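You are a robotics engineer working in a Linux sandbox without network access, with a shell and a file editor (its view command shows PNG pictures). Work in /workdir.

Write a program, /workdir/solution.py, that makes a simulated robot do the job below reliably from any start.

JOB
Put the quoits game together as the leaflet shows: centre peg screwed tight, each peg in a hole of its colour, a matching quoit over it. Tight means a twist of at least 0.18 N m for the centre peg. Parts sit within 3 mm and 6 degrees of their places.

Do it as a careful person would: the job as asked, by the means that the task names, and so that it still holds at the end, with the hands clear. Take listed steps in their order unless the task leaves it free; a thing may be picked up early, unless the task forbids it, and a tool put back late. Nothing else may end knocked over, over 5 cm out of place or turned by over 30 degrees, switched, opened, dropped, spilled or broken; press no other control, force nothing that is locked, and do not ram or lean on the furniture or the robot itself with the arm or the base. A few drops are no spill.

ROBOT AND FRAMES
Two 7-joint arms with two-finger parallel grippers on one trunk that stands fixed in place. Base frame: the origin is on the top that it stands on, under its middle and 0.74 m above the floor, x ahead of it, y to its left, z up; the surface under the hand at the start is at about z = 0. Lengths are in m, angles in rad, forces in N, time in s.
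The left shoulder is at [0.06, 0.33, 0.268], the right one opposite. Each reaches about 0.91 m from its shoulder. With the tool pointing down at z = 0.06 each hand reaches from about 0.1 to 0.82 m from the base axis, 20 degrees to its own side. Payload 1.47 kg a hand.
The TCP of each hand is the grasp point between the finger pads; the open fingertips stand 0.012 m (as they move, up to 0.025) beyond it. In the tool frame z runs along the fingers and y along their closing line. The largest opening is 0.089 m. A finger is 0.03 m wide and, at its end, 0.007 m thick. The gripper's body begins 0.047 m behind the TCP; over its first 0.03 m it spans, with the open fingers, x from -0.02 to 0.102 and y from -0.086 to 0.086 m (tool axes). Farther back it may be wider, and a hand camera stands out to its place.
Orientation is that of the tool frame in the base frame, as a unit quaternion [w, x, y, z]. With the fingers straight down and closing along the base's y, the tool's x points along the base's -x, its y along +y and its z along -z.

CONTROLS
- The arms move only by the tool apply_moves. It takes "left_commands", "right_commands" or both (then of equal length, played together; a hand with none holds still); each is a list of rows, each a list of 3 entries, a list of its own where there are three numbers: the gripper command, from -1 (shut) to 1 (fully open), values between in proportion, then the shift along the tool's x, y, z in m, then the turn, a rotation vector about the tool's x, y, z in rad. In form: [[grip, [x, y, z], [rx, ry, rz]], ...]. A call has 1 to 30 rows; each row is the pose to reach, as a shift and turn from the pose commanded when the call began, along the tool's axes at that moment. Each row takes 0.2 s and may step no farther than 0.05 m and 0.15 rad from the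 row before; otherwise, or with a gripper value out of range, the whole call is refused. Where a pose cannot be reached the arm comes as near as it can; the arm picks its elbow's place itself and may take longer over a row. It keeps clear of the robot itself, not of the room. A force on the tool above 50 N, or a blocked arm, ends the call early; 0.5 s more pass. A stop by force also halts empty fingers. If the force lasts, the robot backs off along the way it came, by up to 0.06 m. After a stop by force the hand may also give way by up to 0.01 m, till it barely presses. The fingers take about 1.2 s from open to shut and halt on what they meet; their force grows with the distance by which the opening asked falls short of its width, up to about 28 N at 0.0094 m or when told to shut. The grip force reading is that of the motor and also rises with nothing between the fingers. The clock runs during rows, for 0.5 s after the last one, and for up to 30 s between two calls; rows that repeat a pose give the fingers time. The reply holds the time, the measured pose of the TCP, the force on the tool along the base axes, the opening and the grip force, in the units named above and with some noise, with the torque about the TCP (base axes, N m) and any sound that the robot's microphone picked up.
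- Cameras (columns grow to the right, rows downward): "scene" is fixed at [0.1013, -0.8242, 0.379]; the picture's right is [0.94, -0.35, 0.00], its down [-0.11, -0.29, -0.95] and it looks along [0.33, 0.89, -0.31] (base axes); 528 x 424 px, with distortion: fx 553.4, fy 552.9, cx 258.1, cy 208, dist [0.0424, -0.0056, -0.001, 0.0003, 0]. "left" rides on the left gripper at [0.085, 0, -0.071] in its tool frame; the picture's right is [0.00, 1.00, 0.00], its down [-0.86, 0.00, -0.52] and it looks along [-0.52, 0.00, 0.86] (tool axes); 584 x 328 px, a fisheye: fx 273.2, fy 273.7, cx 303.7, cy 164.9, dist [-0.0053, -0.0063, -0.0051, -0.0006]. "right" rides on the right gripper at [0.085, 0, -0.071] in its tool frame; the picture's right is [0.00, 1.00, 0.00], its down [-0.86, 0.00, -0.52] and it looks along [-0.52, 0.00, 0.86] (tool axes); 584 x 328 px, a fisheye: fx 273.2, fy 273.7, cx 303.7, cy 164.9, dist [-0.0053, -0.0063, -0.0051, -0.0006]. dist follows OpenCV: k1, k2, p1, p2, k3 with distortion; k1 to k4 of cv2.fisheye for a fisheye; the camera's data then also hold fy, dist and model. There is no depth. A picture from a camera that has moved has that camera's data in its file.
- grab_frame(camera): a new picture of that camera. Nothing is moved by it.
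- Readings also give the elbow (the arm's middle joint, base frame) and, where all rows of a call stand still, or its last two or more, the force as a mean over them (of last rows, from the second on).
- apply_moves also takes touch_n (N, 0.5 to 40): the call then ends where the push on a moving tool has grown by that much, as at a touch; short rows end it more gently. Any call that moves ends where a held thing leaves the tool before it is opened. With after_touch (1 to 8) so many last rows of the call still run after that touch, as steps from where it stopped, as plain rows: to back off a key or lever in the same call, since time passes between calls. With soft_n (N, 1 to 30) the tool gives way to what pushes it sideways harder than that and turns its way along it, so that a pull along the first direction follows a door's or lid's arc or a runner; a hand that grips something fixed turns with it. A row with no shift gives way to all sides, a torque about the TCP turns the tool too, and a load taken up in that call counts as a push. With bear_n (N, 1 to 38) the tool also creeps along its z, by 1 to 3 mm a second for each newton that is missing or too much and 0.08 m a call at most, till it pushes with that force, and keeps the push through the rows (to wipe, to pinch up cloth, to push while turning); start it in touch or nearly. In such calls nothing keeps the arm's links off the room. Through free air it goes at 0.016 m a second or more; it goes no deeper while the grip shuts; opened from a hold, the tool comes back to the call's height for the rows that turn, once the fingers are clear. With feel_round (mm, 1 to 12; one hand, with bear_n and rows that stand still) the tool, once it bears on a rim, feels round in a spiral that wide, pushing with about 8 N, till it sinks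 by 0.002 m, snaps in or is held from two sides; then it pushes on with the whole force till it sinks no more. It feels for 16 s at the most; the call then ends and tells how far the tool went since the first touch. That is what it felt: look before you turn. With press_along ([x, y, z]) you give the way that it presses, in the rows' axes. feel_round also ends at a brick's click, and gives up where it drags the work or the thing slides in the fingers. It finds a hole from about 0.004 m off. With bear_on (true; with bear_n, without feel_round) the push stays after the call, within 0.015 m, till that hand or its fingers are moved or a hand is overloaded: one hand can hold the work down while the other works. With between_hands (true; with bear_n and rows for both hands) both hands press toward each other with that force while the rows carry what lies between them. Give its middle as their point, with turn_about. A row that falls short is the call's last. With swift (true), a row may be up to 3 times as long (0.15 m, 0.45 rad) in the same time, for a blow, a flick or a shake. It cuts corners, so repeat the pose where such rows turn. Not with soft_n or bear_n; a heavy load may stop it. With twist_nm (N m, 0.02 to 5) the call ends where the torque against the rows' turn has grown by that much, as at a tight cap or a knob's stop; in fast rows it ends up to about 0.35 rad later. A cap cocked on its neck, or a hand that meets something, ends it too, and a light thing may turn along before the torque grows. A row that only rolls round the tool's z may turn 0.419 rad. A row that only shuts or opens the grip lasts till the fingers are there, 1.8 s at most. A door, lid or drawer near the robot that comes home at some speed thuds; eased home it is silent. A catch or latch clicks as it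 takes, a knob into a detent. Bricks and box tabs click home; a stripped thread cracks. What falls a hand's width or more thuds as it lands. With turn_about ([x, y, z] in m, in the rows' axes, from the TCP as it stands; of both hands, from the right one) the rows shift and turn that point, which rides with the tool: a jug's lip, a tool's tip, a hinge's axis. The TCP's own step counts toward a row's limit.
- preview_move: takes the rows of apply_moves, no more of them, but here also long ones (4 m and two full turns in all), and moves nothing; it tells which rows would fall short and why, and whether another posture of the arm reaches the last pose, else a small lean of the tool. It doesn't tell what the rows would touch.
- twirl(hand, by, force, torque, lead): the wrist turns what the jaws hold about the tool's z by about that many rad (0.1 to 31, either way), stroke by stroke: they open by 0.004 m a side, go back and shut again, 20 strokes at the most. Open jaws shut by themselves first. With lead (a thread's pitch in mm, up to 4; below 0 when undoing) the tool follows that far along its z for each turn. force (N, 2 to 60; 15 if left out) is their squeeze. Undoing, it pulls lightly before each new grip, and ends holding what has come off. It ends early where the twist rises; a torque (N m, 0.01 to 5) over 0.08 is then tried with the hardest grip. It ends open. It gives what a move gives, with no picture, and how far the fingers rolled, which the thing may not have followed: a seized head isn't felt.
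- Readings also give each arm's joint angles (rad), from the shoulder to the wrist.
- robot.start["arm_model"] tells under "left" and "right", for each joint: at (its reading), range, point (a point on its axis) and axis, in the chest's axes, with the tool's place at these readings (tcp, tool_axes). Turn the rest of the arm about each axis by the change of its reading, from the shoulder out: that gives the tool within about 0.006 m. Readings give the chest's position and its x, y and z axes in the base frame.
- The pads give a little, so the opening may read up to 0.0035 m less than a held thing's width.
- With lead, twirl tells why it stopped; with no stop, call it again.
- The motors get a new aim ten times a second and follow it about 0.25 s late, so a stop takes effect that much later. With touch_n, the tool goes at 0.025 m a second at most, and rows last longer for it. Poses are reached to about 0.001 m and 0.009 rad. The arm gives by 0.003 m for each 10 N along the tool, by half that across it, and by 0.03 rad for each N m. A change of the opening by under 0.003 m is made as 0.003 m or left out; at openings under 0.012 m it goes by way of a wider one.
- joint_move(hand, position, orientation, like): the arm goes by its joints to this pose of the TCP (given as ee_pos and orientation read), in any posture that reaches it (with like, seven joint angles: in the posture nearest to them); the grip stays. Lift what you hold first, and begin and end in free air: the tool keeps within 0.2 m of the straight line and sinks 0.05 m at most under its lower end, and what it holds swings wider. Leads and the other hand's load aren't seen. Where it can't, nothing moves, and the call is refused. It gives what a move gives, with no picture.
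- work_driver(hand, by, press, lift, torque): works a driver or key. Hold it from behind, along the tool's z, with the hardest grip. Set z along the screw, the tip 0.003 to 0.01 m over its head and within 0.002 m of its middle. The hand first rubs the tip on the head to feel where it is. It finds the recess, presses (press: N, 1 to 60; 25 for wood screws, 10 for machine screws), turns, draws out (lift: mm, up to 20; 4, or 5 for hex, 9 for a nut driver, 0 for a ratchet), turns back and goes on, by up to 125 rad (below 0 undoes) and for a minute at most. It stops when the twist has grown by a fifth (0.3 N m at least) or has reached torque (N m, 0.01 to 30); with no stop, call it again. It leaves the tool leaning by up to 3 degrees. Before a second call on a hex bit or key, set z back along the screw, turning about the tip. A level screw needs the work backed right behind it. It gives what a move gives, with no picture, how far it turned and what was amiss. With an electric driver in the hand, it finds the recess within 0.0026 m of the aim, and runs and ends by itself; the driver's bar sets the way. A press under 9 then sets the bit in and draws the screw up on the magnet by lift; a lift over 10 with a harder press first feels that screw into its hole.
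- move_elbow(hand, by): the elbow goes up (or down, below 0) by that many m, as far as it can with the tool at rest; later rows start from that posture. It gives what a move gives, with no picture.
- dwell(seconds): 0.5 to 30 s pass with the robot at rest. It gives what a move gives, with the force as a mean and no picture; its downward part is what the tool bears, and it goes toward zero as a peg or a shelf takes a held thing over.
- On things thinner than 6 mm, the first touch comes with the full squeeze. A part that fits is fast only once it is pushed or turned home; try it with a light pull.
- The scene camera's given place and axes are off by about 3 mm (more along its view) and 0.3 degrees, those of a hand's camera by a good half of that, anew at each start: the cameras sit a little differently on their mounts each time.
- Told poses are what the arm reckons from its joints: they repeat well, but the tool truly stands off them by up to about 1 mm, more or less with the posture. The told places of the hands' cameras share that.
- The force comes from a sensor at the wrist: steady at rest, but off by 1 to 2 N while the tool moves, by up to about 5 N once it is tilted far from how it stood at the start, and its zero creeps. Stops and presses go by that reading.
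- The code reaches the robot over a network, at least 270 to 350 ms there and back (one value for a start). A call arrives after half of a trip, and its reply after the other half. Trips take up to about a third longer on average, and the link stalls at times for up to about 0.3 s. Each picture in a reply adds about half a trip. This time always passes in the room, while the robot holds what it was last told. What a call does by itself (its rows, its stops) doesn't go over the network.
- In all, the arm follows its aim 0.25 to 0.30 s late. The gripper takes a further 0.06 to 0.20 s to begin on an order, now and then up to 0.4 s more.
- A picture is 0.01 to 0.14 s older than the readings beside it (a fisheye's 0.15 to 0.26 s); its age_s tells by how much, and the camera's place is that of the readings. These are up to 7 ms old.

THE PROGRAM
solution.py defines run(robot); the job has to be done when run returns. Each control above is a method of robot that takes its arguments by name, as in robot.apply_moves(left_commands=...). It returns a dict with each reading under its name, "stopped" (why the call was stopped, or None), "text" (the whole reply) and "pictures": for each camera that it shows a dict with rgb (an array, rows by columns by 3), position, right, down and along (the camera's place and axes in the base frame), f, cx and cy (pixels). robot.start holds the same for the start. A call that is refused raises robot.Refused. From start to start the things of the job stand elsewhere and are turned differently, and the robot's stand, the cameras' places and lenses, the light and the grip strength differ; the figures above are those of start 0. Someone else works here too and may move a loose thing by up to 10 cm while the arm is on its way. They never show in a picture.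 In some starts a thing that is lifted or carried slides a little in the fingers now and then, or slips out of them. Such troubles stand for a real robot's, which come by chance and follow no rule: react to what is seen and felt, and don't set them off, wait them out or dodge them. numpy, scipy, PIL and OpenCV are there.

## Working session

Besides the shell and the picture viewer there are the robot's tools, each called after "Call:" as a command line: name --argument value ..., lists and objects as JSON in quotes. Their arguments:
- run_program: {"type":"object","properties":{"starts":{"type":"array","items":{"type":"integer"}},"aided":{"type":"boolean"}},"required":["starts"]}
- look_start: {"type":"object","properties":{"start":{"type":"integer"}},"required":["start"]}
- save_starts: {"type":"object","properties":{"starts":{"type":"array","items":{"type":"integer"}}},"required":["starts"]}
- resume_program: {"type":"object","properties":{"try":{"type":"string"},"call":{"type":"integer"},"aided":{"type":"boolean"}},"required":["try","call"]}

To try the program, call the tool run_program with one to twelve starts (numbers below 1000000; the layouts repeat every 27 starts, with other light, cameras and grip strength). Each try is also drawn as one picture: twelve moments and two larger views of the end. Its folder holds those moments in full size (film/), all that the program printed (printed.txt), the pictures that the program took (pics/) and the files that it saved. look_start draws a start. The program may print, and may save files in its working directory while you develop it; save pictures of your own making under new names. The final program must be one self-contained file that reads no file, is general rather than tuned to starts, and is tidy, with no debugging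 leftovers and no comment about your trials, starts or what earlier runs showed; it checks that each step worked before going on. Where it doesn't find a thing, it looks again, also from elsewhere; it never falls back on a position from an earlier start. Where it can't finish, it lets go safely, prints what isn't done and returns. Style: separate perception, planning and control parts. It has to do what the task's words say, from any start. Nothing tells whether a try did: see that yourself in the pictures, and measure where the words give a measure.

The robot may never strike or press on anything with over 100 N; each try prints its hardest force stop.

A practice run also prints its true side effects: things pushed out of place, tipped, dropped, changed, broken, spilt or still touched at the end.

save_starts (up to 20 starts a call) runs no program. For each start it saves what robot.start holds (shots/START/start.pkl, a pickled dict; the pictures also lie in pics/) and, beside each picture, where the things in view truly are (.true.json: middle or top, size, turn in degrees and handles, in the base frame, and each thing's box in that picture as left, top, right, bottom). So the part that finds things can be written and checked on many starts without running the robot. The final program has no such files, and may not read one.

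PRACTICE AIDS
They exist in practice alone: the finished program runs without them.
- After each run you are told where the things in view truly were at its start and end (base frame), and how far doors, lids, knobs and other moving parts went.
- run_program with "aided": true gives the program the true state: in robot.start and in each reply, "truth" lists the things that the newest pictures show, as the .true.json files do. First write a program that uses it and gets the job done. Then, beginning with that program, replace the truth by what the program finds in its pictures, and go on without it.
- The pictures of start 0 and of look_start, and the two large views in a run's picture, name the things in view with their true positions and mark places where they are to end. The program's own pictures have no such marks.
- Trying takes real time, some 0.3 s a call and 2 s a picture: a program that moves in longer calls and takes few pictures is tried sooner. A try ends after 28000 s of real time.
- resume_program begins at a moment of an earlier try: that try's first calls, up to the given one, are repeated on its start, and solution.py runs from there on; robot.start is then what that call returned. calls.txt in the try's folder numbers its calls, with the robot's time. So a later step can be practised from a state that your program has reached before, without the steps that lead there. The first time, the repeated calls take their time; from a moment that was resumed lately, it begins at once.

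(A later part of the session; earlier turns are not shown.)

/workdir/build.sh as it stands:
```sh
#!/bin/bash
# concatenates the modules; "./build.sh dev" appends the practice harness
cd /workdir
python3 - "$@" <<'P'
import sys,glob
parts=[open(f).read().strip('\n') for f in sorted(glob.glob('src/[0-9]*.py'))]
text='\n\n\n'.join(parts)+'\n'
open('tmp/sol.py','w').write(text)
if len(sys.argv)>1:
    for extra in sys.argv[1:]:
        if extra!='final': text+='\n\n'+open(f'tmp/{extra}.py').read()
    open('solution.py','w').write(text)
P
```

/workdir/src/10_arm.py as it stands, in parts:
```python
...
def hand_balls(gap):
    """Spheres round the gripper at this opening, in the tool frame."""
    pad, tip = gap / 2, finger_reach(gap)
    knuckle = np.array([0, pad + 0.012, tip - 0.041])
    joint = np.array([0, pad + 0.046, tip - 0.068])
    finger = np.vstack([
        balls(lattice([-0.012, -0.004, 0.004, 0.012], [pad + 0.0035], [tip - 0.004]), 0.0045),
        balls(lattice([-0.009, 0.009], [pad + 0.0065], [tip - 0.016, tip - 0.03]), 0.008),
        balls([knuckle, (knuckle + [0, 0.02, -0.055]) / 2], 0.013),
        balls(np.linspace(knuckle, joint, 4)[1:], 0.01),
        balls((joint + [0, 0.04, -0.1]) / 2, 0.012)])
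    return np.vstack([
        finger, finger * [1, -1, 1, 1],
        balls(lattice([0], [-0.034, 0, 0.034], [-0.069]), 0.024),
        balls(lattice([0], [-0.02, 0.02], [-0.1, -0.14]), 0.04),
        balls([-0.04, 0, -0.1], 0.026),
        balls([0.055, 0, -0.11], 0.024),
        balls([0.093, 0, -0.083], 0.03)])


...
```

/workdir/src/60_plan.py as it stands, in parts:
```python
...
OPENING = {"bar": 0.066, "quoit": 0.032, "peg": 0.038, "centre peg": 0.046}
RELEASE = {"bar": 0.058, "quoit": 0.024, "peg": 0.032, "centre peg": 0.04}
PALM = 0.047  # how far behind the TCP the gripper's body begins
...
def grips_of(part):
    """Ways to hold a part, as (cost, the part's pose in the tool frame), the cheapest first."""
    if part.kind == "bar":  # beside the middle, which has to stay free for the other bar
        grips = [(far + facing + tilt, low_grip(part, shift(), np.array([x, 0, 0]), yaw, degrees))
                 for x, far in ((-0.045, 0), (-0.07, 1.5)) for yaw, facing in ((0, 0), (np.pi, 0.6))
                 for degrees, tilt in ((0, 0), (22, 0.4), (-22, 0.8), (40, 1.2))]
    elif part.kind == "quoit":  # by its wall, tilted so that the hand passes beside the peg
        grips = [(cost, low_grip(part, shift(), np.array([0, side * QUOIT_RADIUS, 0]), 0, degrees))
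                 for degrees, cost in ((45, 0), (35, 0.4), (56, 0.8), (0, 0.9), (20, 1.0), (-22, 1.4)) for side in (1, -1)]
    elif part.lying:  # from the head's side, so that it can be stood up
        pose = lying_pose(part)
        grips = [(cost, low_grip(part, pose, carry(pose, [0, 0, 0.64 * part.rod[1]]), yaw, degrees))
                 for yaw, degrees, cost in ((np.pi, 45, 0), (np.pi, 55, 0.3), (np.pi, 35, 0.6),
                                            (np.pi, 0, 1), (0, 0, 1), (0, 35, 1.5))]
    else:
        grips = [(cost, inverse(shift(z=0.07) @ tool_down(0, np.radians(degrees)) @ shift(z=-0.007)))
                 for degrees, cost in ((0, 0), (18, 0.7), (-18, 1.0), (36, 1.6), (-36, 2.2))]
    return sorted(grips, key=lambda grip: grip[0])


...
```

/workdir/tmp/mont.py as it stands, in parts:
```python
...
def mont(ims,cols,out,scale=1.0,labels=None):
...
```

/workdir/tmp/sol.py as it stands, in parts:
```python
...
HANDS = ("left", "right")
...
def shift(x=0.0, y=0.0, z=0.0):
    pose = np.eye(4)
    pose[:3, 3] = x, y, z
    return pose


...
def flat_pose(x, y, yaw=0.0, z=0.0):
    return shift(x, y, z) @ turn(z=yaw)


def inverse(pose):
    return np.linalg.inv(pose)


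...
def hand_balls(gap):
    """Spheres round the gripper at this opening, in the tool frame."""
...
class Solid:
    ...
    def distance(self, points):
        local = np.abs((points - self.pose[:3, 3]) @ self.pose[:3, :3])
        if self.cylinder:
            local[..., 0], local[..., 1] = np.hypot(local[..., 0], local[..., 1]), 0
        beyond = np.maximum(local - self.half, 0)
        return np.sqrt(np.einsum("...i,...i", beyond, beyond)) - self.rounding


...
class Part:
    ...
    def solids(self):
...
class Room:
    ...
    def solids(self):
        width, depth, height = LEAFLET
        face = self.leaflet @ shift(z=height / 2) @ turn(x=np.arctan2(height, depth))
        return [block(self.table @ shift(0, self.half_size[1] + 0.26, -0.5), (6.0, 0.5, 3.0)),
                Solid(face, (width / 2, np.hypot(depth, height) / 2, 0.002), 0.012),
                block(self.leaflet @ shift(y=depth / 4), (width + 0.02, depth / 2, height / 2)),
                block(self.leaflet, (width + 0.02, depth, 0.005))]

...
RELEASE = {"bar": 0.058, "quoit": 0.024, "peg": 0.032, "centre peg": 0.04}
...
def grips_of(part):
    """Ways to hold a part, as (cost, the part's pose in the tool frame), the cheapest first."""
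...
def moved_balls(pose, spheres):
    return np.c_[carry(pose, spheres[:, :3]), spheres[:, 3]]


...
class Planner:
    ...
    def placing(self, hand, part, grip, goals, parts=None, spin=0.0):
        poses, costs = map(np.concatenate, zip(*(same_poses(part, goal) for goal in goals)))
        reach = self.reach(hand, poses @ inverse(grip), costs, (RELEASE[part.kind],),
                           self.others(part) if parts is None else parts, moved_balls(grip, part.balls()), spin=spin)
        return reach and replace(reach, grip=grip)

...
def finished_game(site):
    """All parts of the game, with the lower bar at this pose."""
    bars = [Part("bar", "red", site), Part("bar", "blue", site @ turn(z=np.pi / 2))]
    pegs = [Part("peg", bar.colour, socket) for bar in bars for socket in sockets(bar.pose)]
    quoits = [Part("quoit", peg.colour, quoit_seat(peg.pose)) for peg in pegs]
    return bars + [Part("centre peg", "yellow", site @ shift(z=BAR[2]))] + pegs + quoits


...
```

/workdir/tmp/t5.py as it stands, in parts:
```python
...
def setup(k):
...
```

View /workdir/start0/pics/000_scene.png

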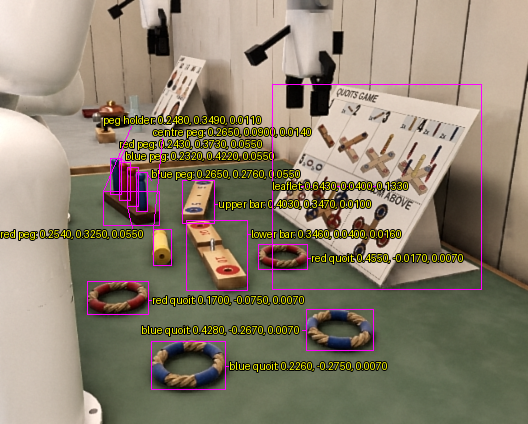

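```bash
cd /workdir && cat runs/008_start0/solution.py; echo ------; cat runs/008_start0/printed.txt | cut -c1-200 | head -70
```

```text
import numpy as np
from scipy.spatial.transform import Rotation as Rot
def quat(R):
    x,y,z,w=Rot.from_matrix(R).as_quat(); return [float(w),float(x),float(y),float(z)]
def mat(q): return Rot.from_quat([q[1],q[2],q[3],q[0]]).as_matrix()
def down(yaw,pitch=0.0,roll=0.0):
    return Rot.from_euler('z',yaw).as_matrix()@np.diag([1.,-1,-1])@Rot.from_euler('y',pitch).as_matrix()@Rot.from_euler('x',roll).as_matrix()
def skew(a): return np.array([[0,-a[2],a[1]],[a[2],0,-a[0]],[-a[1],a[0],0]])
class Arm:
    def __init__(s,start,h):
        m=start['arm_model'][h]; off=np.array([0,0,0.268])
        s.lim=np.array(m['range'])
        R=np.eye(3);t=np.zeros(3);P=[];A=[]
        for i in range(7):
            a=np.array(m['axis'][i]);a/=np.linalg.norm(a);p=np.array(m['point'][i])+off
            P.append(R@p+t);A.append(R@a)
            r=Rot.from_rotvec(-a*m['at'][i]).as_matrix()
            t=R@(p-r@p)+t;R=R@r
        s.P=np.array(P);s.A=np.array(A);s.p0=R@(np.array(m['tcp'])+off)+t;s.R0=Rot.from_matrix(R@np.array(m['tool_axes']).T).as_matrix()
        s.K=np.array([skew(a) for a in s.A]);s.K2=s.K@s.K
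    def frames(s,q):
        q=np.atleast_2d(q);n=len(q)
        r=np.eye(3)+np.sin(q)[...,None,None]*s.K+(1-np.cos(q))[...,None,None]*s.K2
        tt=s.P-np.einsum('njab,jb->nja',r,s.P)
        Rs=np.empty((n,7,3,3));ts=np.empty((n,7,3))
        R=r[:,0];t=tt[:,0];Rs[:,0]=R;ts[:,0]=t
        for j in range(1,7):
            t=t+np.einsum('nab,nb->na',R,tt[:,j]);R=R@r[:,j];Rs[:,j]=R;ts[:,j]=t
        return Rs,ts
    def fk(s,q):
        Rs,ts=s.frames(q); return Rs[:,6]@s.p0+ts[:,6],Rs[:,6]@s.R0
    def ik(s,p,R,q,it=100):
        q=np.array(np.atleast_2d(q),float)
        for _ in range(it):
            Rs,ts=s.frames(q);pe=Rs[:,6]@s.p0+ts[:,6];Re=Rs[:,6]@s.R0
            e=np.hstack([p-pe,0.3*Rot.from_matrix(R@Re.transpose(0,2,1)).as_rotvec()])
            A=np.einsum('njab,jb->nja',Rs,s.A);P=np.einsum('njab,jb->nja',Rs,s.P)+ts
            J=np.concatenate([np.cross(A,pe[:,None]-P),0.3*A],2)
            dq=(J@np.linalg.solve(J.transpose(0,2,1)@J+1e-4*np.eye(6),e[...,None]))[...,0]
            dq*=np.minimum(1,0.3/(np.abs(dq).max(1,keepdims=True)+1e-9))
            q=np.clip(q+dq,s.lim[:,0]+0.05,s.lim[:,1]-0.05)
        return q,np.linalg.norm(e,axis=1)
import pickle
def run(robot):
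    st=dict(robot.start); log=[]
    arms={h:Arm(pickle.load(open('/workdir/shots/0/start.pkl','rb')),h) for h in ('left','right')}
    G={'left':1,'right':1}
    def rep(tag,h,r):
        st.update(r)
        extra={k:v for k,v in r.items() if not any(k.startswith(x) for x in ('left_','right_','chest','left joints','right joints','truth','pictures','text','stopped','time_s'))}
        print(tag,h[0],r[h+'_ee_pos'],'F',r.get(h+'_mean force',r[h+'_wrist_force']),'M',r[h+'_moment'],'gap',r[h+'_finger_gap'],r[h+'_grip_force'],(r['stopped'] or '')[:90],extra or '')
    def pose(h): return np.array(st[h+'_ee_pos']),mat(st[h+'_orientation'])
    def jm(h,p,R):
        sg=1 if h=='right' else -1
        b=np.arctan2(p[1]+0.33*sg,p[0]-0.06)
        q,e=arms[h].ik(np.array(p),R,[sg*b,0.2,0,1.8,0,1.0,0])
        assert e[0]<1e-3,(p,e)
        st.update(robot.joint_move(hand=h,position=list(map(float,p)),orientation=quat(R),like=list(map(float,q[0]))))
    def mv(h,p,R=None,step=0.03,tag=None,hold=0,**kw):
        p0,R0=pose(h); R=R0 if R is None else R
        d=R0.T@(np.array(p)-p0); w=Rot.from_matrix(R0.T@R).as_rotvec()
        n=int(max(1,np.ceil(np.linalg.norm(d)/step),np.ceil(np.linalg.norm(w)/0.13)))
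        rows=[[G[h],list(map(float,d*min(1,(i+1)/n))),list(map(float,w*min(1,(i+1)/n)))] for i in range(n+hold)]
        r=robot.apply_moves(**{h+'_commands':rows},**kw); st.update(r)
        if tag or r['stopped']: rep(tag,h,r)
    def up(h,dz,**kw): mv(h,pose(h)[0]+[0,0,dz],**kw)
    def grip(h,gap,tag=None):
        G[h]=float(np.clip(gap/0.0887*2-1,-1,1)); r=robot.apply_moves(**{h+'_commands':[[G[h],[0,0,0],[0,0,0]]]*2}); st.update(r)
        if tag: rep(tag,h,r)
    def still(h,tag,n=3,**kw): rep(tag,h,robot.apply_moves(**{h+'_commands':[[G[h],[0,0,0],[0,0,0]]]*n},**kw))
    def pic(c,tag=''):
        r=robot.grab_frame(camera=c); st['truth']=r['truth']; log.append((c,{k:v for k,v in st.items() if k!='pictures'},r['pictures'][c],tag))
    def truth(c,name):
        pic(c,name); T=[t for t in st['truth'] if t['name']==name]; print('  truth',[(t['centre'],t['yaw'],t['tilt']) for t in T]); return T
    def exact(h,p,R):
        for i in range(2):
            mv(h,p,R,hold=1)
            print('   err',np.round((pose(h)[0]-p)*1000,1),np.round(Rot.from_matrix(pose(h)[1]@R.T).as_rotvec(),4))
    S=np.array([0.335,-0.145,0]); r='right'; l='left'; Z=np.array([0,0,1.])
    def turn(h,a,step,tag,**kw):
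        n=int(np.ceil(abs(a)/step)); rep(tag,h,robot.apply_moves(**{h+'_commands':[[G[h],[0,0,0],[0,0,a*(i+1)/n]] for i in range(n)]},**kw)); print('      t',st['time_s'],'j7',st[h+'_joint angles'][6])
    try:
        G[l]=-1
        S=np.array([0.3362,-0.1466,0.1175])
        for i in range(3):
            G[l]=-0.15; mv(l,pose(l)[0]+[0,0,0.006],hold=3); mv(l,S); mv(l,S); turn(l,-4.5 ,0.4,'back'); grip(l,0)
            turn(l,4.5,0.2,'turn',bear_n=12,twist_nm=0.12); s=st['stopped']; truth(l,'centre peg'); truth(l,'upper bar')
            if s: break
        for i in range(7):
            turn(l,0.05,0.025,'tighten',bear_n=15)
            if abs(st['left_moment'][2])>0.33: break
        still(l,'rest')
        truth(l,'centre peg'); T=truth(l,'upper bar')[0]
        G[l]=0; mv(l,pose(l)[0]+[0,0,0.006],hold=3); up(l,0.12)
        truth(l,'centre peg'); T=truth(l,'upper bar')[0]
        C=np.array(T['centre'][:2]+[0]); a=np.radians(T['yaw'])
        for k,(pp,ang,name) in enumerate([([0.265,0.276],0,'blue peg'),([0.254,0.325],np.pi/2,'red peg')]):
            R=down(np.radians(13)); p=np.array(pp+[0.090])
            jm(l,[0.3,0.1,0.25],R); jm(l,p+0.07*Z,R); grip(l,0.04); pic(l,'peg hover'); mv(l,p,R); pic(l,'peg around'); grip(l,0,'grip peg'); up(l,0.004,step=0.001,tag='pull'); up(l,0.02,step=0.004,tag='pull',hold=2); up(l,0.1); truth(l,'peg holder'); truth(l,name)
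            H=C+0.1084*np.array([np.cos(a+ang),np.sin(a+ang),0])
            R=down(a+ang*0); p=H+0.103*Z
            jm(l,p+0.12*Z,R); exact(l,p+0.006*Z,R); truth(l,name)
            up(l,-0.026,step=0.002,touch_n=3,tag='peg touch'); truth(l,name)
            if pose(l)[0][2]>0.1: still(l,'feel',bear_n=8,feel_round=3); truth(l,name)
            up(l,-0.02,step=0.002,touch_n=10,tag='push'); truth(l,name)
            still(l,'bear',n=8,bear_n=20); truth(l,name)
            up(l,0.006,tag='unload'); grip(l,0.04); up(l,0.13); truth(l,name); truth(l,'upper bar')
        jm(l,[0.3,0.1,0.3],down(0)); jm(l,[0.4,0.4,0.3],down(0))
    finally:
        pickle.dump(log,open('log.pkl','wb'))
------
back l [0.3355, -0.1476, 0.1181] F [-0.4, -0.2, 0.3] M [0.05, -0.04, -0.01] gap 0.0376 0.1  
      t 264.2 j7 1.716
turn l [0.3377, -0.1488, 0.117] F [-0.7, -0.2, 0.6] M [0.12, -0.14, -0.09] gap 0.0243 27.7 stopped in row 23 (left hand): the torque grew by the amount asked; the commanded pose is  
      t 271.9 j7 -2.44
  truth [([0.337, -0.149, 0.079], 15.0, 0)]
  truth [([0.337, -0.148, 0.01], -1.0, 0)]
tighten l [0.3381, -0.1508, 0.1167] F [-2.8, 4.3, 17.4] M [0.27, 0.02, 0.17] gap 0.0243 28.6  
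      t 274.3 j7 -2.471
tighten l [0.3382, -0.1509, 0.1165] F [-2.4, 1.6, 13.1] M [0.16, -0.01, 0.26] gap 0.0243 27.6  
      t 275.7 j7 -2.515
tighten l [0.3383, -0.151, 0.1162] F [-2.8, 2.4, 14.9] M [0.14, 0.06, 0.26] gap 0.0249 27.9  
      t 277.0 j7 -2.559
tighten l [0.3382, -0.1513, 0.1161] F [-3.3, 2.0, 15.0] M [0.18, 0.0, 0.27] gap 0.0249 27.9  
      t 278.3 j7 -2.604
tighten l [0.3383, -0.1515, 0.1158] F [-1.1, -0.1, 13.0] M [0.13, -0.04, 0.27] gap 0.0249 27.8  
      t 279.6 j7 -2.646
tighten l [0.3384, -0.1515, 0.1152] F [-1.2, 1.4, 14.2] M [0.16, -0.02, 0.2] gap 0.0249 27.6  
      t 280.9 j7 -2.69
tighten l [0.3385, -0.1517, 0.1148] F [-1.3, 0.8, 14.0] M [0.18, -0.06, 0.19] gap 0.0249 27.9  
      t 282.3 j7 -2.74
rest l [0.3385, -0.1517, 0.1148] F [-1.13, 1.0, 13.96] M [0.12, -0.05, 0.17] gap 0.0249 28.0  
  truth [([0.338, -0.15, 0.079], 10.0, 0)]
  truth [([0.338, -0.15, 0.01], -2.0, 0)]
  truth [([0.338, -0.15, 0.079], 10.0, 0)]
  truth [([0.338, -0.15, 0.01], -2.0, 0)]
grip peg l [0.2647, 0.276, 0.0903] F [-0.08, -0.62, 0.12] M [0.16, -0.02, 0.0] gap 0.0181 28.1  
pull l [0.2655, 0.2758, 0.0947] F [-0.2, -0.8, -0.2] M [0.14, -0.03, -0.01] gap 0.0181 28.6  
pull l [0.2651, 0.276, 0.114] F [-0.48, -0.48, -0.16] M [0.09, -0.03, -0.01] gap 0.0181 28.1  
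  truth [([0.248, 0.349, 0.011], -77.0, 0)]
  truth [([0.232, 0.422, 0.055], -77.0, 0), ([0.265, 0.275, 0.179], -77.0, 0)]
   err [-0.1 -0.4  0.1] [-0.0021 -0.006   0.0009]
   err [ 0.2 -0.3 -0.1] [0.0021 0.004  0.0009]
  truth [([0.232, 0.422, 0.055], -77.0, 0), ([0.446, -0.154, 0.074], -92.0, 0)]
peg touch l [0.4462, -0.1539, 0.0876] F [-0.3, -0.6, 0.7] M [0.09, -0.05, 0.0] gap 0.0181 27.7 stopped in row 13 (left hand): the force on the tool changed by as much as was asked; the  
  truth [([0.232, 0.422, 0.055], -77.0, 0), ([0.446, -0.154, 0.053], -92.0, 0)]
push l [0.4463, -0.1541, 0.0876] F [-0.1, -0.2, 0.5] M [0.08, 0.02, 0.0] gap 0.0181 27.7 stopped in row 5 (left hand): the force on the tool changed by as much as was asked; the c 
  truth [([0.232, 0.422, 0.055], -77.0, 0), ([0.446, -0.154, 0.053], -92.0, 1)]
bear l [0.4489, -0.1565, 0.087] F [-3.75, 4.06, 16.35] M [0.41, 0.15, 0.0] gap 0.0181 28.1  
  truth [([0.232, 0.422, 0.055], -77.0, 0), ([0.448, -0.157, 0.053], -92.0, 2)]
unload l [0.4487, -0.1562, 0.087] F [-0.5, 0.4, 10.1] M [0.19, -0.09, -0.01] gap 0.0181 27.7  
  truth [([0.232, 0.422, 0.055], -77.0, 0), ([0.447, -0.156, 0.053], -92.0, 0)]
  truth [([0.339, -0.151, 0.01], -3.0, 0)]
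grip peg l [0.2542, 0.3252, 0.0902] F [-0.11, -0.81, 0.17] M [0.15, -0.03, -0.01] gap 0.0181 28.3  
pull l [0.2539, 0.3252, 0.0939] F [0.1, -0.4, -0.3] M [0.08, 0.0, -0.01] gap 0.0181 27.8  
pull l [0.2542, 0.3251, 0.1134] F [0.02, -0.53, -0.34] M [0.14, 0.01, -0.01] gap 0.0181 27.9  
  truth [([0.248, 0.349, 0.011], -77.0, 0)]
  truth [([0.243, 0.373, 0.055], -77.0, 0), ([0.253, 0.325, 0.179], -77.0, 0)]
   err [-0.4  0.1 -0.4] [-0.0039  0.0041 -0.0031]
   err [-0.3  0.1  0.6] [ 0.004   0.0019 -0.0031]
  truth [([0.243, 0.373, 0.055], -77.0, 0), ([0.341, -0.042, 0.075], -92.0, 0)]
peg touch l [0.3417, -0.042, 0.1026] F [-0.4, -0.4, 0.4] M [0.1, -0.06, -0.01] gap 0.0181 27.8 stopped in row 6 (left hand): the force on the tool changed by as much as was asked; the c 
  truth [([0.243, 0.373, 0.055], -77.0, 0), ([0.341, -0.042, 0.068], -92.0, 0)]
feel l [0.3442, -0.0425, 0.1005] F [0.22, -1.48, 7.69] M [0.09, 0.14, 0.01] gap 0.0181 27.8  {'the left tool went since the first touch': [0.0017, 0.0001, -0.0022]}
  truth [([0.243, 0.373, 0.055], -77.0, 0), ([0.342, -0.043, 0.067], -89.0, 9)]
push l [0.3474, -0.0432, 0.0988] F [0.4, -0.6, -0.4] M [0.1, 0.06, -0.01] gap 0.0181 27.8 stopped in row 6 (left hand): the force on the tool changed by as much as was asked; the c 
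  truth [([0.243, 0.373, 0.055], -77.0, 0), ([0.345, -0.044, 0.067], -89.0, 13)]
bear l [0.3551, -0.0446, 0.0948] F [3.86, 3.79, 15.04] M [0.43, -0.07, -0.09] gap 0.0181 27.5  
  truth [([0.243, 0.373, 0.055], -77.0, 0), ([0.351, -0.045, 0.064], -91.0, 21)]
unload l [0.3508, -0.0453, 0.0945] F [2.6, -1.3, 7.9] M [0.06, -0.01, 0.0] gap 0.0181 28.1  
  truth [([0.243, 0.373, 0.055], -77.0, 0), ([0.377, -0.074, 0.022], 70.0, 109)]
  truth [([0.335, -0.154, 0.01], 1.0, 0)]
```

```bash
cd /workdir && cat runs/009_start0/solution.py | tail -60; echo ------; cat runs/009_start0/printed.txt | cut -c1-200 | head -50; tail -25 runs/010_start3/solution.py
```

```text
            q=np.clip(q+dq,s.lim[:,0]+0.05,s.lim[:,1]-0.05)
        return q,np.linalg.norm(e,axis=1)
import pickle
def run(robot):
    st=dict(robot.start); log=[]
    arms={h:Arm(pickle.load(open('/workdir/shots/0/start.pkl','rb')),h) for h in ('left','right')}
    G={'left':1,'right':1}
    def rep(tag,h,r):
        st.update(r)
        extra={k:v for k,v in r.items() if not any(k.startswith(x) for x in ('left_','right_','chest','left joints','right joints','truth','pictures','text','stopped','time_s'))}
        print(tag,h[0],r[h+'_ee_pos'],'F',r.get(h+'_mean force',r[h+'_wrist_force']),'M',r[h+'_moment'],'gap',r[h+'_finger_gap'],r[h+'_grip_force'],(r['stopped'] or '')[:90],extra or '')
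    def pose(h): return np.array(st[h+'_ee_pos']),mat(st[h+'_orientation'])
    def jm(h,p,R):
        sg=1 if h=='right' else -1
        b=np.arctan2(p[1]+0.33*sg,p[0]-0.06)
        q,e=arms[h].ik(np.array(p),R,[sg*b,0.2,0,1.8,0,1.0,0])
        assert e[0]<1e-3,(p,e)
        st.update(robot.joint_move(hand=h,position=list(map(float,p)),orientation=quat(R),like=list(map(float,q[0]))))
    def mv(h,p,R=None,step=0.03,tag=None,hold=0,**kw):
        p0,R0=pose(h); R=R0 if R is None else R
        d=R0.T@(np.array(p)-p0); w=Rot.from_matrix(R0.T@R).as_rotvec()
        n=int(max(1,np.ceil(np.linalg.norm(d)/step),np.ceil(np.linalg.norm(w)/0.13)))
        rows=[[G[h],list(map(float,d*min(1,(i+1)/n))),list(map(float,w*min(1,(i+1)/n)))] for i in range(n+hold)]
        r=robot.apply_moves(**{h+'_commands':rows},**kw); st.update(r)
        if tag or r['stopped']: rep(tag,h,r)
    def up(h,dz,**kw): mv(h,pose(h)[0]+[0,0,dz],**kw)
    def grip(h,gap,tag=None):
        G[h]=float(np.clip(gap/0.0887*2-1,-1,1)); r=robot.apply_moves(**{h+'_commands':[[G[h],[0,0,0],[0,0,0]]]*2}); st.update(r)
        if tag: rep(tag,h,r)
    def still(h,tag,n=3,**kw): rep(tag,h,robot.apply_moves(**{h+'_commands':[[G[h],[0,0,0],[0,0,0]]]*n},**kw))
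    def pic(c,tag=''):
        r=robot.grab_frame(camera=c); st['truth']=r['truth']; log.append((c,{k:v for k,v in st.items() if k!='pictures'},r['pictures'][c],tag))
    def truth(c,name):
        pic(c,name); T=[t for t in st['truth'] if t['name']==name]; print('  truth',[(t['centre'],t['yaw'],t['tilt']) for t in T]); return T
    def exact(h,p,R):
        for i in range(2):
            mv(h,p,R,hold=1)
            print('   err',np.round((pose(h)[0]-p)*1000,1),np.round(Rot.from_matrix(pose(h)[1]@R.T).as_rotvec(),4))
    S=np.array([0.335,-0.145,0]); r='right'; l='left'; Z=np.array([0,0,1.])
    try:
        H=np.array([0.443,-0.153,0])
        def quoit(near):
            T=truth(r,'blue quoit'); return min((np.array(t['centre']) for t in T),key=lambda c:np.linalg.norm(c[:2]-near[:2]))
        jm(r,[0.35,-0.35,0.25],down(0)); jm(r,[0.40,-0.12,0.2],down(np.pi/2)); pic(r,'lying'); mv(r,[0.42,-0.04,0.13],down(np.radians(70)),hold=2); pic(r,'lying')
        up(r,0.12)
        for k,(c,tilt) in enumerate([(np.array([0.428,-0.267,0]),0),(np.array([0.226,-0.275,0]),45)]):
            t=np.radians(tilt)
            def tool(c,yaw,z):
                R=down(yaw,t); w=c+0.0355*R[:,1]
                corner=np.array([-0.016,0,0.025]); contact=np.array([-0.016+0.0085*np.sin(t)/0.707 if tilt else 0,0,0.0195])
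                p=w-R@contact; p[2]=z-(R@corner)[2]
                return p,R
            p,R=tool(c,0 if k==0 else np.radians(90),0.0015)
            jm(r,p+0.15*Z,R); grip(r,0.04); mv(r,p+0.05*Z,R); pic(r,'quoit hover'); mv(r,p+0.004*Z,R); up(r,-0.008,step=0.002,touch_n=2,tag='table'); mv(r,pose(r)[0]+0.001*Z,tag='rel'); grip(r,0,'grip quoit'); up(r,0.15,tag='lift'); quoit(c)
            p,R=tool(H,0 if k==0 else np.radians(180),0.0215 if k==0 else 0.036)
            jm(r,p+0.13*Z,R); mv(r,p+0.09*Z,R); q=quoit(H); p[:2]+=(H-q)[:2]
            mv(r,p+0.05*Z,R); quoit(H); up(r,-0.055,step=0.003,touch_n=2,tag='down'); quoit(H); pic('scene')
            mv(r,pose(r)[0]+(0.004 if k==0 else 0)*Z); grip(r,0.028); quoit(H); up(r,0.14); quoit(H); truth(r,'blue peg')
    finally:
        pickle.dump(log,open('log.pkl','wb'))
------
table r [0.4279, -0.3026, 0.0243] F [0.0, 0.4, 0.6] M [-0.07, 0.05, 0.0] gap 0.0401 0.1 stopped in row 5 (right hand): the force on the tool changed by as much as was asked; the  
rel r [0.4279, -0.3026, 0.0252] F [0.1, 0.7, 0.3] M [-0.1, 0.02, -0.01] gap 0.0401 0.0  
grip quoit r [0.428, -0.3026, 0.0254] F [0.38, 0.74, 0.75] M [-0.05, 0.01, 0.0] gap 0.0163 27.6  
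lift r [0.4281, -0.3027, 0.1752] F [0.0, 0.3, -0.2] M [-0.07, 0.0, -0.01] gap 0.0163 27.7  
  truth [([0.225, -0.275, 0.007], -162.0, 0), ([0.428, -0.269, 0.157], -28.0, 0)]
  truth [([0.225, -0.275, 0.007], -162.0, 0), ([0.442, -0.155, 0.119], -27.0, 0)]
  truth [([0.225, -0.275, 0.007], -162.0, 0), ([0.444, -0.153, 0.078], -28.0, 0)]
down r [0.4447, -0.1863, 0.0452] F [0.2, -0.1, 0.8] M [-0.01, 0.08, -0.01] gap 0.0163 27.9 stopped in row 19 (right hand): the force on the tool changed by as much as was asked; the 
  truth [([0.225, -0.275, 0.007], -162.0, 0), ([0.444, -0.153, 0.027], -28.0, 1)]
  truth [([0.225, -0.275, 0.007], -162.0, 0), ([0.444, -0.154, 0.027], -27.0, 0)]
  truth [([0.225, -0.275, 0.007], -162.0, 0), ([0.444, -0.154, 0.027], -27.0, 0)]
  truth [([0.232, 0.422, 0.055], -77.0, 0), ([0.297, -0.247, 0.009], 148.0, 90)]
table r [0.2624, -0.2842, 0.0276] F [-0.9, 0.1, 1.2] M [-0.04, -0.09, -0.09] gap 0.0401 0.0 stopped in row 4 (right hand): the force on the tool changed by as much as was asked; the  
rel r [0.2623, -0.2843, 0.0287] F [-0.6, 0.2, -0.4] M [0.01, -0.07, -0.09] gap 0.0401 0.0  
grip quoit r [0.2623, -0.2847, 0.029] F [-0.4, -0.5, 1.63] M [-0.01, -0.05, -0.06] gap 0.0249 27.8  
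lift r [0.2622, -0.2841, 0.1783] F [-0.4, 0.5, -0.7] M [-0.02, -0.07, -0.09] gap 0.0249 27.7  
  truth [([0.223, -0.278, 0.157], -156.0, 1), ([0.444, -0.153, 0.027], -28.0, 0)]
  truth [([0.445, -0.159, 0.134], -66.0, 1), ([0.444, -0.153, 0.027], -28.0, 0)]
  truth [([0.445, -0.158, 0.093], -66.0, 1), ([0.444, -0.153, 0.027], -28.0, 0)]
down r [0.4504, -0.1175, 0.0629] F [-0.4, 0.8, -0.1] M [-0.07, -0.01, 0.04] gap 0.0249 28.0 stopped in row 19 (right hand): the force on the tool changed by as much as was asked; the 
  truth [([0.445, -0.158, 0.042], -66.0, 2), ([0.444, -0.153, 0.027], -28.0, 0)]
  truth [([0.445, -0.158, 0.041], -66.0, 0), ([0.444, -0.154, 0.027], -28.0, 0)]
  truth [([0.445, -0.158, 0.041], -66.0, 0), ([0.444, -0.154, 0.027], -28.0, 0)]
  truth [([0.232, 0.422, 0.055], -77.0, 0), ([0.403, -0.077, 0.02], 85.0, 72)]
import pickle
def run(robot):
    st=dict(robot.start); log=[(c,{k:v for k,v in st.items() if k!='pictures'},p) for c,p in st['pictures'].items()]
    sg={'left':1 if st['left_joint angles'][6]>0 else -1,'right':-1 if st['right_joint angles'][6]>0 else 1}
    for k in range(3):
        st.update(robot.apply_moves(**{h+'_commands':[[1,[0,0,0],[0,0,sg[h]*0.39*min(i+1,4)]] for i in range(5)] for h in sg}))
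        for c in ('left','right'):
            log.append((c,{k:v for k,v in st.items() if k!='pictures'},robot.grab_frame(camera=c)['pictures'][c]))
    pickle.dump(log,open('log.pkl','wb'))
```

```bash
cd /workdir && cat > tmp/v1.py <<'E'
from dbg import *
L=pickle.load(open('runs/009_start0/log.pkl','rb'))
print([(i,c,t) for i,(c,s,p,t) in enumerate(L)])
ims=[]
for i in (3,13,14,15,17,18):
    c,s,p,t=L[i]; ims.append(cv2.resize(p['rgb'][...,::-1],None,fx=1.3,fy=1.3,interpolation=cv2.INTER_CUBIC))
mont(ims,2,'tmp/a.jpg')
E
python3 tmp/v1.py
```

```text
[(0, 'right', 'lying'), (1, 'right', 'lying'), (2, 'right', 'quoit hover'), (3, 'right', 'blue quoit'), (4, 'right', 'blue quoit'), (5, 'right', 'blue quoit'), (6, 'right', 'blue quoit'), (7, 'scene', ''), (8, 'right', 'blue quoit'), (9, 'right', 'blue quoit'), (10, 'right', 'blue peg'), (11, 'right', 'quoit hover'), (12, 'right', 'blue quoit'), (13, 'right', 'blue quoit'), (14, 'right', 'blue quoit'), (15, 'right', 'blue quoit'), (16, 'scene', ''), (17, 'right', 'blue quoit'), (18, 'right', 'blue quoit'), (19, 'right', 'blue peg')]
```

View /workdir/tmp/a.jpg

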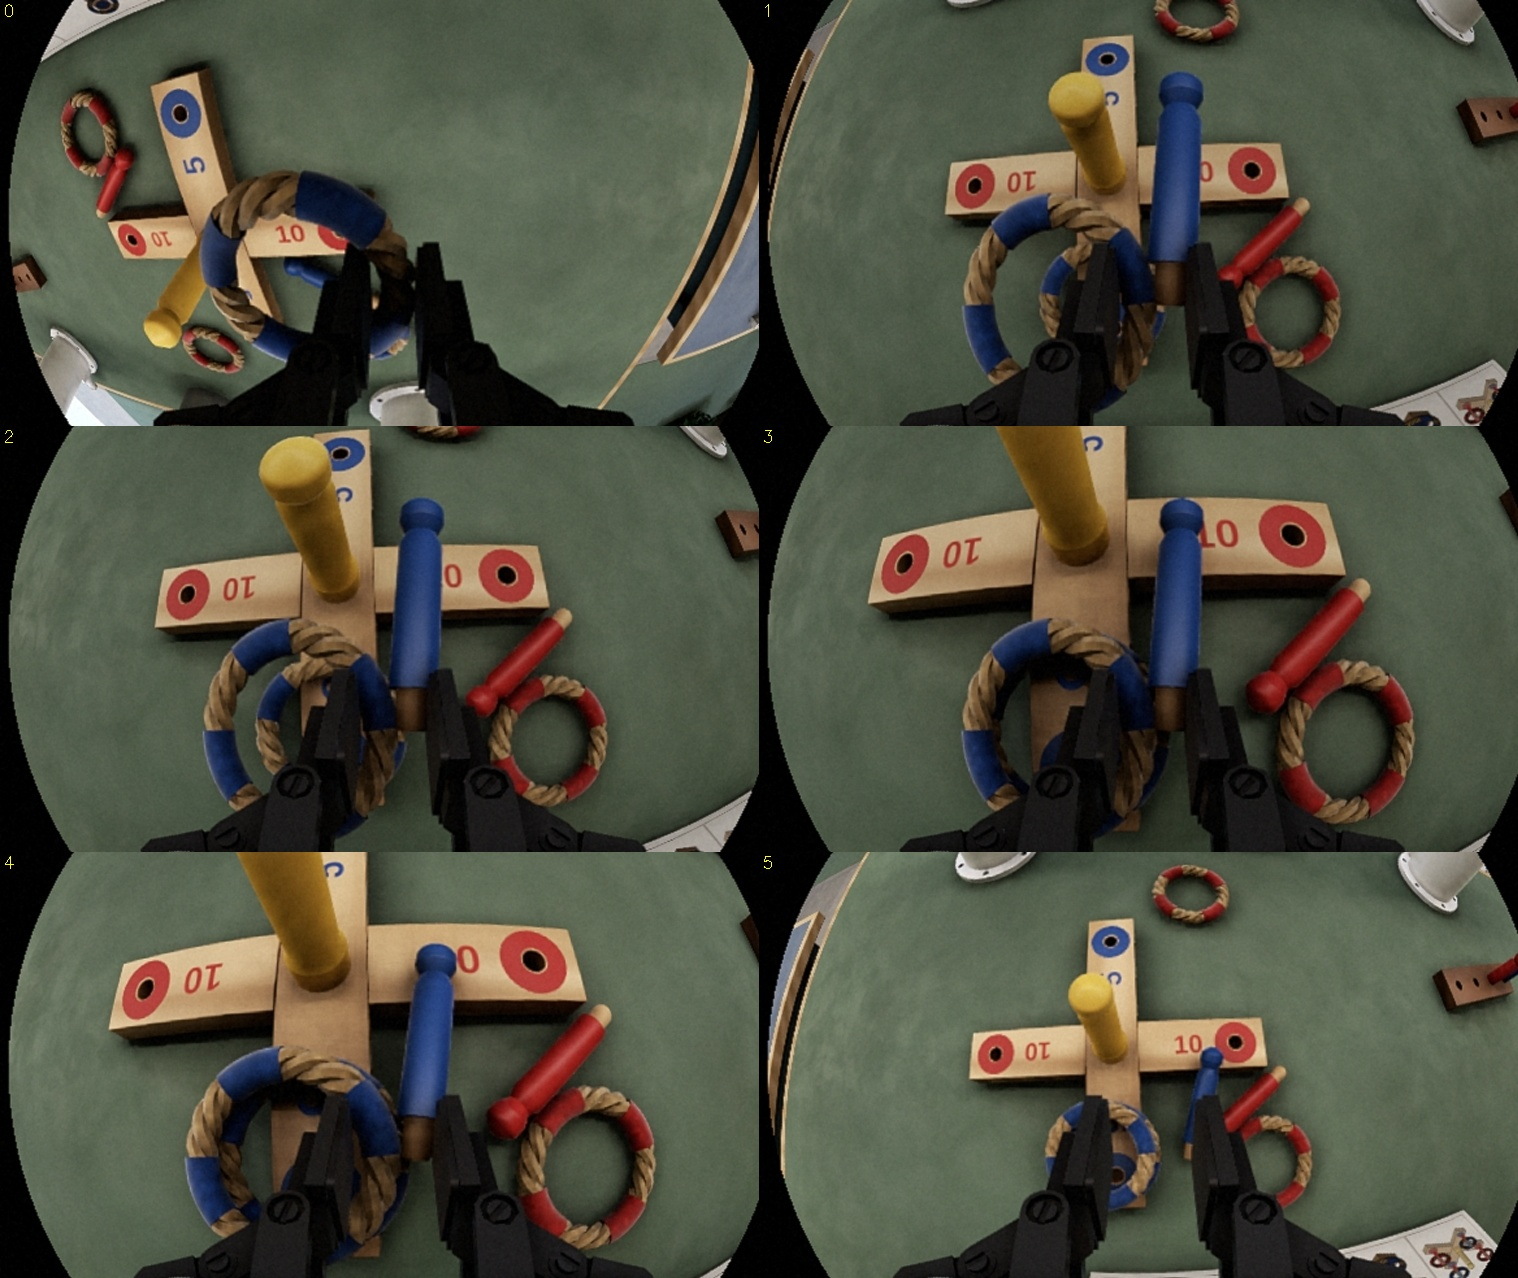

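```bash
cd /workdir && python3 - <<'E'
import re
p='src/60_plan.py'; s=open(p).read()
s=s.replace('''for degrees, cost in ((45, 0), (35, 0.4), (56, 0.8), (0, 0.9), (20, 1.0), (-22, 1.4)) for side in (1, -1)]''','''for degrees, cost in ((50, 0), (58, 0.6), (35, 0.8), (0, 0.9), (20, 1.0), (-22, 1.4)) for side in (1, -1)]''')
s=s.replace('"quoit": 0.024, "peg": 0.032','"quoit": 0.022, "peg": 0.032')
open(p,'w').write(s)
p='src/10_arm.py'; s=open(p).read()
s=s.replace("knuckle = np.array([0, pad + 0.012, tip - 0.041])","knuckle = np.array([0, pad + 0.011, tip - 0.044])")
open(p,'w').write(s)
E
./build.sh; (python3 tmp/t5.py 0 1 2 3 4 5 6 7 8 9 10 11 12 13 > tmp/o1.txt &  python3 tmp/t5.py 14 15 16 17 18 19 20 21 22 23 24 25 26 > tmp/o2.txt; wait); cat tmp/o1.txt tmp/o2.txt
python3 - <<'E'
import pickle,numpy as np
for k in range(27):
    s=pickle.load(open(f'/workdir/shots/{k}/start.pkl','rb'))
    print(k,np.round(s['left_ee_pos'],2),np.round(s['right_ee_pos'],2),s['left_joint angles'][6],s['right_joint angles'][6])
E
```

```text
there is no place on the table at which both arms can build the game
0 t2 parks [42, 42] start room [0.04, 0.04] lb:0.4/0.2 ub:0.7/0.8 bp:1.9/1.8 bq:0.7/1.4 rp:2.1/0.9 rq:0.6/0.7 rp:1.9/0.5 rq:0.5/0.5 bp:1.7/0.2 bq:0.6/0.5 cp:2.1/1.2
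there is no place on the table at which both arms can build the game
1 t2 parks [42, 42] start room [0.04, 0.04] lb:0.4/3.0 ub:3.5/1.8 bp:0.1/- bq:0.6/0.5 rp:0.4/- rq:0.7/1.2 rp:0.7/- rq:0.6/0.4 bp:0.9/2.3 bq:0.6/0.5 cp:1.7/1.2
there is no place on the table at which both arms can build the game
2 t2 parks [42, 25] start room [0.04, 0.04] lb:1.0/0.2 ub:0.4/- bp:0.2/- bq:0.6/0.4 rp:0.2/- rq:1.3/0.5 rp:0.2/- rq:0.8/0.5 bp:0.2/- bq:0.7/1.2 cp:1.2/0.7
there is no place on the table at which both arms can build the game
3 t2 parks [42, 42] start room [0.04, 0.04] lb:0.2/1.0 ub:0.2/1.5 bp:0.2/0.2 bq:0.6/1.5 rp:0.2/0.2 rq:-/0.6 rp:0.2/0.2 rq:2.5/0.6 bp:0.2/0.2 bq:-/0.5 cp:1.2/0.8
there is no place on the table at which both arms can build the game
4 t2 parks [42, 42] start room [0.04, 0.04] lb:0.3/0.2 ub:2.1/0.2 bp:0.8/0.2 bq:0.8/0.9 rp:0.5/0.2 rq:-/0.8 rp:0.2/0.2 rq:0.7/1.4 bp:0.2/0.2 bq:-/0.5 cp:2.2/2.4
there is no place on the table at which both arms can build the game
5 t2 parks [42, 25] start room [0.04, 0.04] lb:0.3/0.2 ub:0.7/1.3 bp:0.2/1.8 bq:1.4/0.5 rp:0.2/0.9 rq:2.9/2.4 rp:0.2/0.4 rq:0.6/0.6 bp:0.2/0.2 bq:0.8/0.4 cp:0.9/-
there is no place on the table at which both arms can build the game
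6 t1 parks [42, 42] start room [0.04, 0.04] lb:1.9/0.1 ub:1.1/- bp:0.1/- bq:0.9/0.5 rp:0.1/- rq:0.7/0.7 rp:0.1/- rq:0.8/0.4 bp:0.1/- bq:0.7/0.4 cp:0.8/1.0
there is no place on the table at which both arms can build the game
7 t2 parks [42, 42] start room [0.04, 0.04] lb:1.7/0.3 ub:1.2/0.9 bp:0.5/- bq:0.6/0.5 rp:0.9/- rq:0.7/0.5 rp:1.5/5.5 rq:0.6/0.4 bp:1.8/2.1 bq:0.7/1.0 cp:0.8/-
there is no place on the table at which both arms can build the game
8 t2 parks [25, 42] start room [0.04, 0.04] lb:0.2/1.0 ub:1.8/3.0 bp:1.0/0.3 bq:0.7/0.8 rp:1.5/1.2 rq:-/0.7 rp:0.3/0.3 rq:0.5/1.0 bp:0.2/0.4 bq:-/0.7 cp:1.1/2.0
there is no place on the table at which both arms can build the game
9 t2 parks [42, 23] start room [0.04, 0.04] lb:0.3/0.2 ub:1.5/0.6 bp:0.2/- bq:1.0/0.4 rp:0.2/- rq:1.3/0.4 rp:0.2/3.7 rq:0.6/0.5 bp:0.2/2.0 bq:0.7/1.2 cp:0.8/-
there is no place on the table at which both arms can build the game
10 t2 parks [42, 21] start room [0.04, 0.04] lb:0.7/0.2 ub:0.4/- bp:0.2/- bq:1.2/0.5 rp:0.2/- rq:1.1/0.6 rp:0.2/4.9 rq:1.4/0.4 bp:0.2/2.1 bq:0.7/1.6 cp:0.7/0.7
there is no place on the table at which both arms can build the game
11 t2 parks [4, 42] start room [-0.008, 0.04] lb:0.8/0.4 ub:0.3/1.1 bp:1.1/0.2 bq:0.8/1.6 rp:0.3/0.2 rq:-/1.2 rp:0.2/0.3 rq:0.5/0.7 bp:0.2/0.3 bq:-/1.7 cp:2.4/1.1
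there is no place on the table at which both arms can build the game
12 t2 parks [42, 23] start room [0.04, 0.04] lb:1.7/0.2 ub:0.8/- bp:0.2/- bq:0.6/0.7 rp:0.2/- rq:1.6/0.6 rp:0.2/- rq:0.7/0.4 bp:0.2/- bq:0.7/1.2 cp:1.2/-
there is no place on the table at which both arms can build the game
13 t1 parks [41, 41] start room [0.04, 0.04] lb:1.3/0.2 ub:1.8/- bp:0.2/- bq:0.9/0.4 rp:0.3/- rq:0.7/0.7 rp:0.6/3.1 rq:0.6/0.5 bp:0.9/1.4 bq:0.7/1.0 cp:3.8/2.9
there is no place on the table at which both arms can build the game
14 t2 parks [42, 42] start room [0.04, 0.04] lb:0.8/0.2 ub:3.3/- bp:0.2/- bq:0.5/0.4 rp:0.3/- rq:0.7/0.9 rp:0.6/4.9 rq:0.9/0.5 bp:0.8/2.2 bq:0.6/0.5 cp:0.8/-
there is no place on the table at which both arms can build the game
15 t3 parks [39, 39] start room [0.04, 0.03] lb:1.7/0.2 ub:3.0/4.3 bp:1.5/- bq:1.6/0.4 rp:1.8/4.5 rq:0.7/1.4 rp:2.1/3.1 rq:0.6/0.8 bp:2.9/1.1 bq:2.5/2.6 cp:2.3/1.5
there is no place on the table at which both arms can build the game
16 t2 parks [29, 42] start room [0.04, 0.04] lb:2.0/0.8 ub:0.6/0.2 bp:2.2/0.2 bq:0.5/1.5 rp:3.7/1.1 rq:0.5/- rp:5.8/2.5 rq:0.8/- bp:3.4/1.6 bq:0.5/- cp:0.9/1.3
there is no place on the table at which both arms can build the game
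17 t1 parks [42, 25] start room [0.04, 0.04] lb:0.7/0.2 ub:1.1/0.9 bp:0.2/- bq:1.4/0.4 rp:0.2/- rq:0.7/0.5 rp:0.2/- rq:0.6/0.6 bp:0.2/- bq:0.7/0.6 cp:1.2/3.0
there is no place on the table at which both arms can build the game
18 t1 parks [42, 25] start room [0.04, 0.04] lb:0.7/0.2 ub:0.6/3.0 bp:0.2/- bq:1.2/0.4 rp:0.2/- rq:1.1/0.4 rp:0.2/- rq:0.6/0.6 bp:0.2/3.0 bq:0.7/0.8 cp:1.2/-
there is no place on the table at which both arms can build the game
19 t2 parks [42, 42] start room [0.04, 0.04] lb:0.4/1.1 ub:0.3/2.0 bp:0.4/0.2 bq:1.8/1.5 rp:0.2/0.2 rq:-/0.8 rp:0.2/0.2 rq:1.9/0.6 bp:0.2/0.6 bq:-/0.5 cp:0.7/0.7
there is no place on the table at which both arms can build the game
20 t1 parks [42, 23] start room [0.04, 0.04] lb:0.4/0.2 ub:0.2/- bp:0.4/- bq:0.6/0.6 rp:0.2/- rq:1.2/0.5 rp:0.2/- rq:0.9/0.4 bp:0.2/- bq:0.7/1.3 cp:2.6/-
there is no place on the table at which both arms can build the game
21 t2 parks [42, 42] start room [0.04, 0.04] lb:0.4/0.2 ub:2.1/0.2 bp:0.4/3.2 bq:0.6/0.5 rp:0.5/0.9 rq:0.8/0.8 rp:0.6/1.0 rq:0.6/0.5 bp:0.6/0.1 bq:0.7/1.2 cp:0.7/1.1
there is no place on the table at which both arms can build the game
22 t2 parks [42, 42] start room [0.04, 0.04] lb:1.1/1.4 ub:1.6/- bp:0.2/- bq:1.3/0.4 rp:0.2/- rq:0.6/0.8 rp:0.2/- rq:0.5/0.4 bp:0.5/2.6 bq:0.7/0.9 cp:1.9/1.1
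there is no place on the table at which both arms can build the game
23 t2 parks [42, 42] start room [0.04, 0.04] lb:2.3/0.2 ub:1.6/3.3 bp:0.2/- bq:0.6/0.5 rp:0.2/- rq:0.7/1.0 rp:0.5/- rq:0.9/0.5 bp:0.7/2.3 bq:0.7/0.8 cp:1.9/2.7
there is no place on the table at which both arms can build the game
24 t2 parks [42, 25] start room [0.04, 0.04] lb:0.3/0.2 ub:0.6/- bp:0.2/- bq:1.5/0.5 rp:0.2/3.8 rq:1.0/0.4 rp:0.2/3.0 rq:1.5/0.5 bp:0.2/0.9 bq:0.7/1.3 cp:1.1/1.3
there is no place on the table at which both arms can build the game
25 t2 parks [42, 42] start room [0.04, 0.04] lb:1.3/0.2 ub:0.5/3.2 bp:0.9/2.8 bq:0.7/1.4 rp:1.1/0.9 rq:0.7/0.8 rp:1.1/1.1 rq:0.6/0.5 bp:1.0/0.2 bq:0.7/0.5 cp:1.4/0.7
there is no place on the table at which both arms can build the game
26 t2 parks [42, 42] start room [0.04, 0.04] lb:1.3/0.2 ub:1.7/- bp:0.2/- bq:1.6/0.4 rp:0.3/- rq:0.7/0.7 rp:0.6/- rq:0.5/0.5 bp:0.9/3.1 bq:0.7/1.0 cp:1.7/1.7
0 [0.36 0.53 0.33] [0.51 0.03 0.26] 2.426 -2.405
1 [0.07 0.73 0.26] [0.39 0.07 0.33] 1.602 -2.243
2 [0.37 0.52 0.31] [0.46 0.04 0.27] 2.506 -2.379
3 [0.38 0.11 0.33] [ 0.3  -0.65  0.26] -2.416 2.203
4 [0.47 0.4  0.25] [ 0.5  -0.02  0.34] 2.925 -2.457
5 [0.39 0.47 0.33] [0.46 0.   0.26] 2.62 -2.424
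6 [0.07 0.73 0.24] [0.46 0.07 0.24] 1.595 -2.34
7 [0.07 0.73 0.35] [0.51 0.01 0.26] 1.6 -2.414
8 [0.38 0.11 0.33] [ 0.54 -0.39  0.29] -2.461 -2.588
9 [0.36 0.53 0.35] [0.46 0.02 0.31] 2.457 -2.398
10 [0.39 0.48 0.31] [0.46 0.01 0.27] 2.578 -2.414
11 [0.37 0.12 0.35] [ 0.4  -0.24  0.34] -2.56 -2.428
12 [0.42 0.48 0.25] [0.46 0.03 0.27] 2.536 -2.398
13 [0.19 0.71 0.33] [0.46 0.06 0.27] 1.892 -2.349
14 [0.39 0.47 0.3 ] [0.39 0.07 0.31] 2.67 -2.251
15 [0.07 0.73 0.3 ] [0.46 0.07 0.26] 1.599 -2.337
16 [0.38 0.4  0.35] [0.46 0.08 0.29] 2.62 -2.323
17 [0.36 0.53 0.34] [0.39 0.07 0.3 ] 2.396 -2.253
18 [0.37 0.52 0.35] [0.46 0.02 0.32] 2.454 -2.4
19 [0.5  0.05 0.28] [ 0.24 -0.69  0.33] -2.536 2.054
20 [0.33 0.46 0.35] [0.46 0.05 0.26] 2.503 -2.367
21 [0.34 0.42 0.35] [0.38 0.08 0.34] 2.571 -2.236
22 [0.41 0.49 0.28] [0.46 0.02 0.29] 2.683 -2.41
23 [0.34 0.51 0.35] [0.46 0.02 0.24] 2.487 -2.4
24 [0.44 0.48 0.29] [0.46 0.03 0.35] 2.669 -2.402
25 [0.39 0.52 0.35] [0.39 0.04 0.33] 2.456 -2.304
26 [0.38 0.52 0.34] [0.39 0.04 0.31] 2.59 -2.292
```

```bash
cd /workdir && cat > tmp/t7.py <<'E'
from t5 import *
import sol
q=Part('quoit','red',shift()); peg=Part('peg','red',shift(z=-0.015))
for c,g in grips_of(q)[:6:2]:
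    T=inverse(g); B=moved_balls(T,hand_balls(RELEASE['quoit']))
    d=np.min([peg.solids()[0].distance(B[:,:3]+[0,0,h])-B[:,3] for h in np.linspace(0,.1,30)],axis=0)
    print(c,np.sort(d)[:4].round(4),np.argsort(d)[:4], (B[:,2]-B[:,3]).min())
st,pl=setup(0); site=flat_pose(.335,-.145); game=finished_game(site)
for k,p in enumerate(game):
    there=game[:k] if p.kind!='peg' else [x for x in game[:7] if x is not p]
    print(p.name,[ (lambda r: r and round(r.cost,1))(pl.placing(h,p,grips_of(p)[0][1],[p.pose],there)) for h in HANDS])
E
python3 tmp/t7.py
```

```text
0 [0.0019 0.0028 0.0031 0.0053] [6 7 4 8] 0.0031423451066435225
0.6 [0.0015 0.004  0.0052 0.008 ] [6 4 7 0] 0.003017654226459333
0.8 [-0.0014  0.0008  0.0015  0.0026] [ 8 10  7  4] 0.0030798560741237763
lower bar [np.float64(0.3), np.float64(0.6)]
upper bar [np.float64(1.7), np.float64(2.2)]
centre peg [np.float64(0.3), np.float64(0.2)]
red peg [np.float64(0.3), np.float64(0.2)]
red peg [np.float64(0.3), np.float64(1.0)]
blue peg [np.float64(0.2), np.float64(0.2)]
blue peg [np.float64(0.3), np.float64(0.7)]
red quoit [None, None]
red quoit [None, None]
blue quoit [None, None]
blue quoit [None, None]
```

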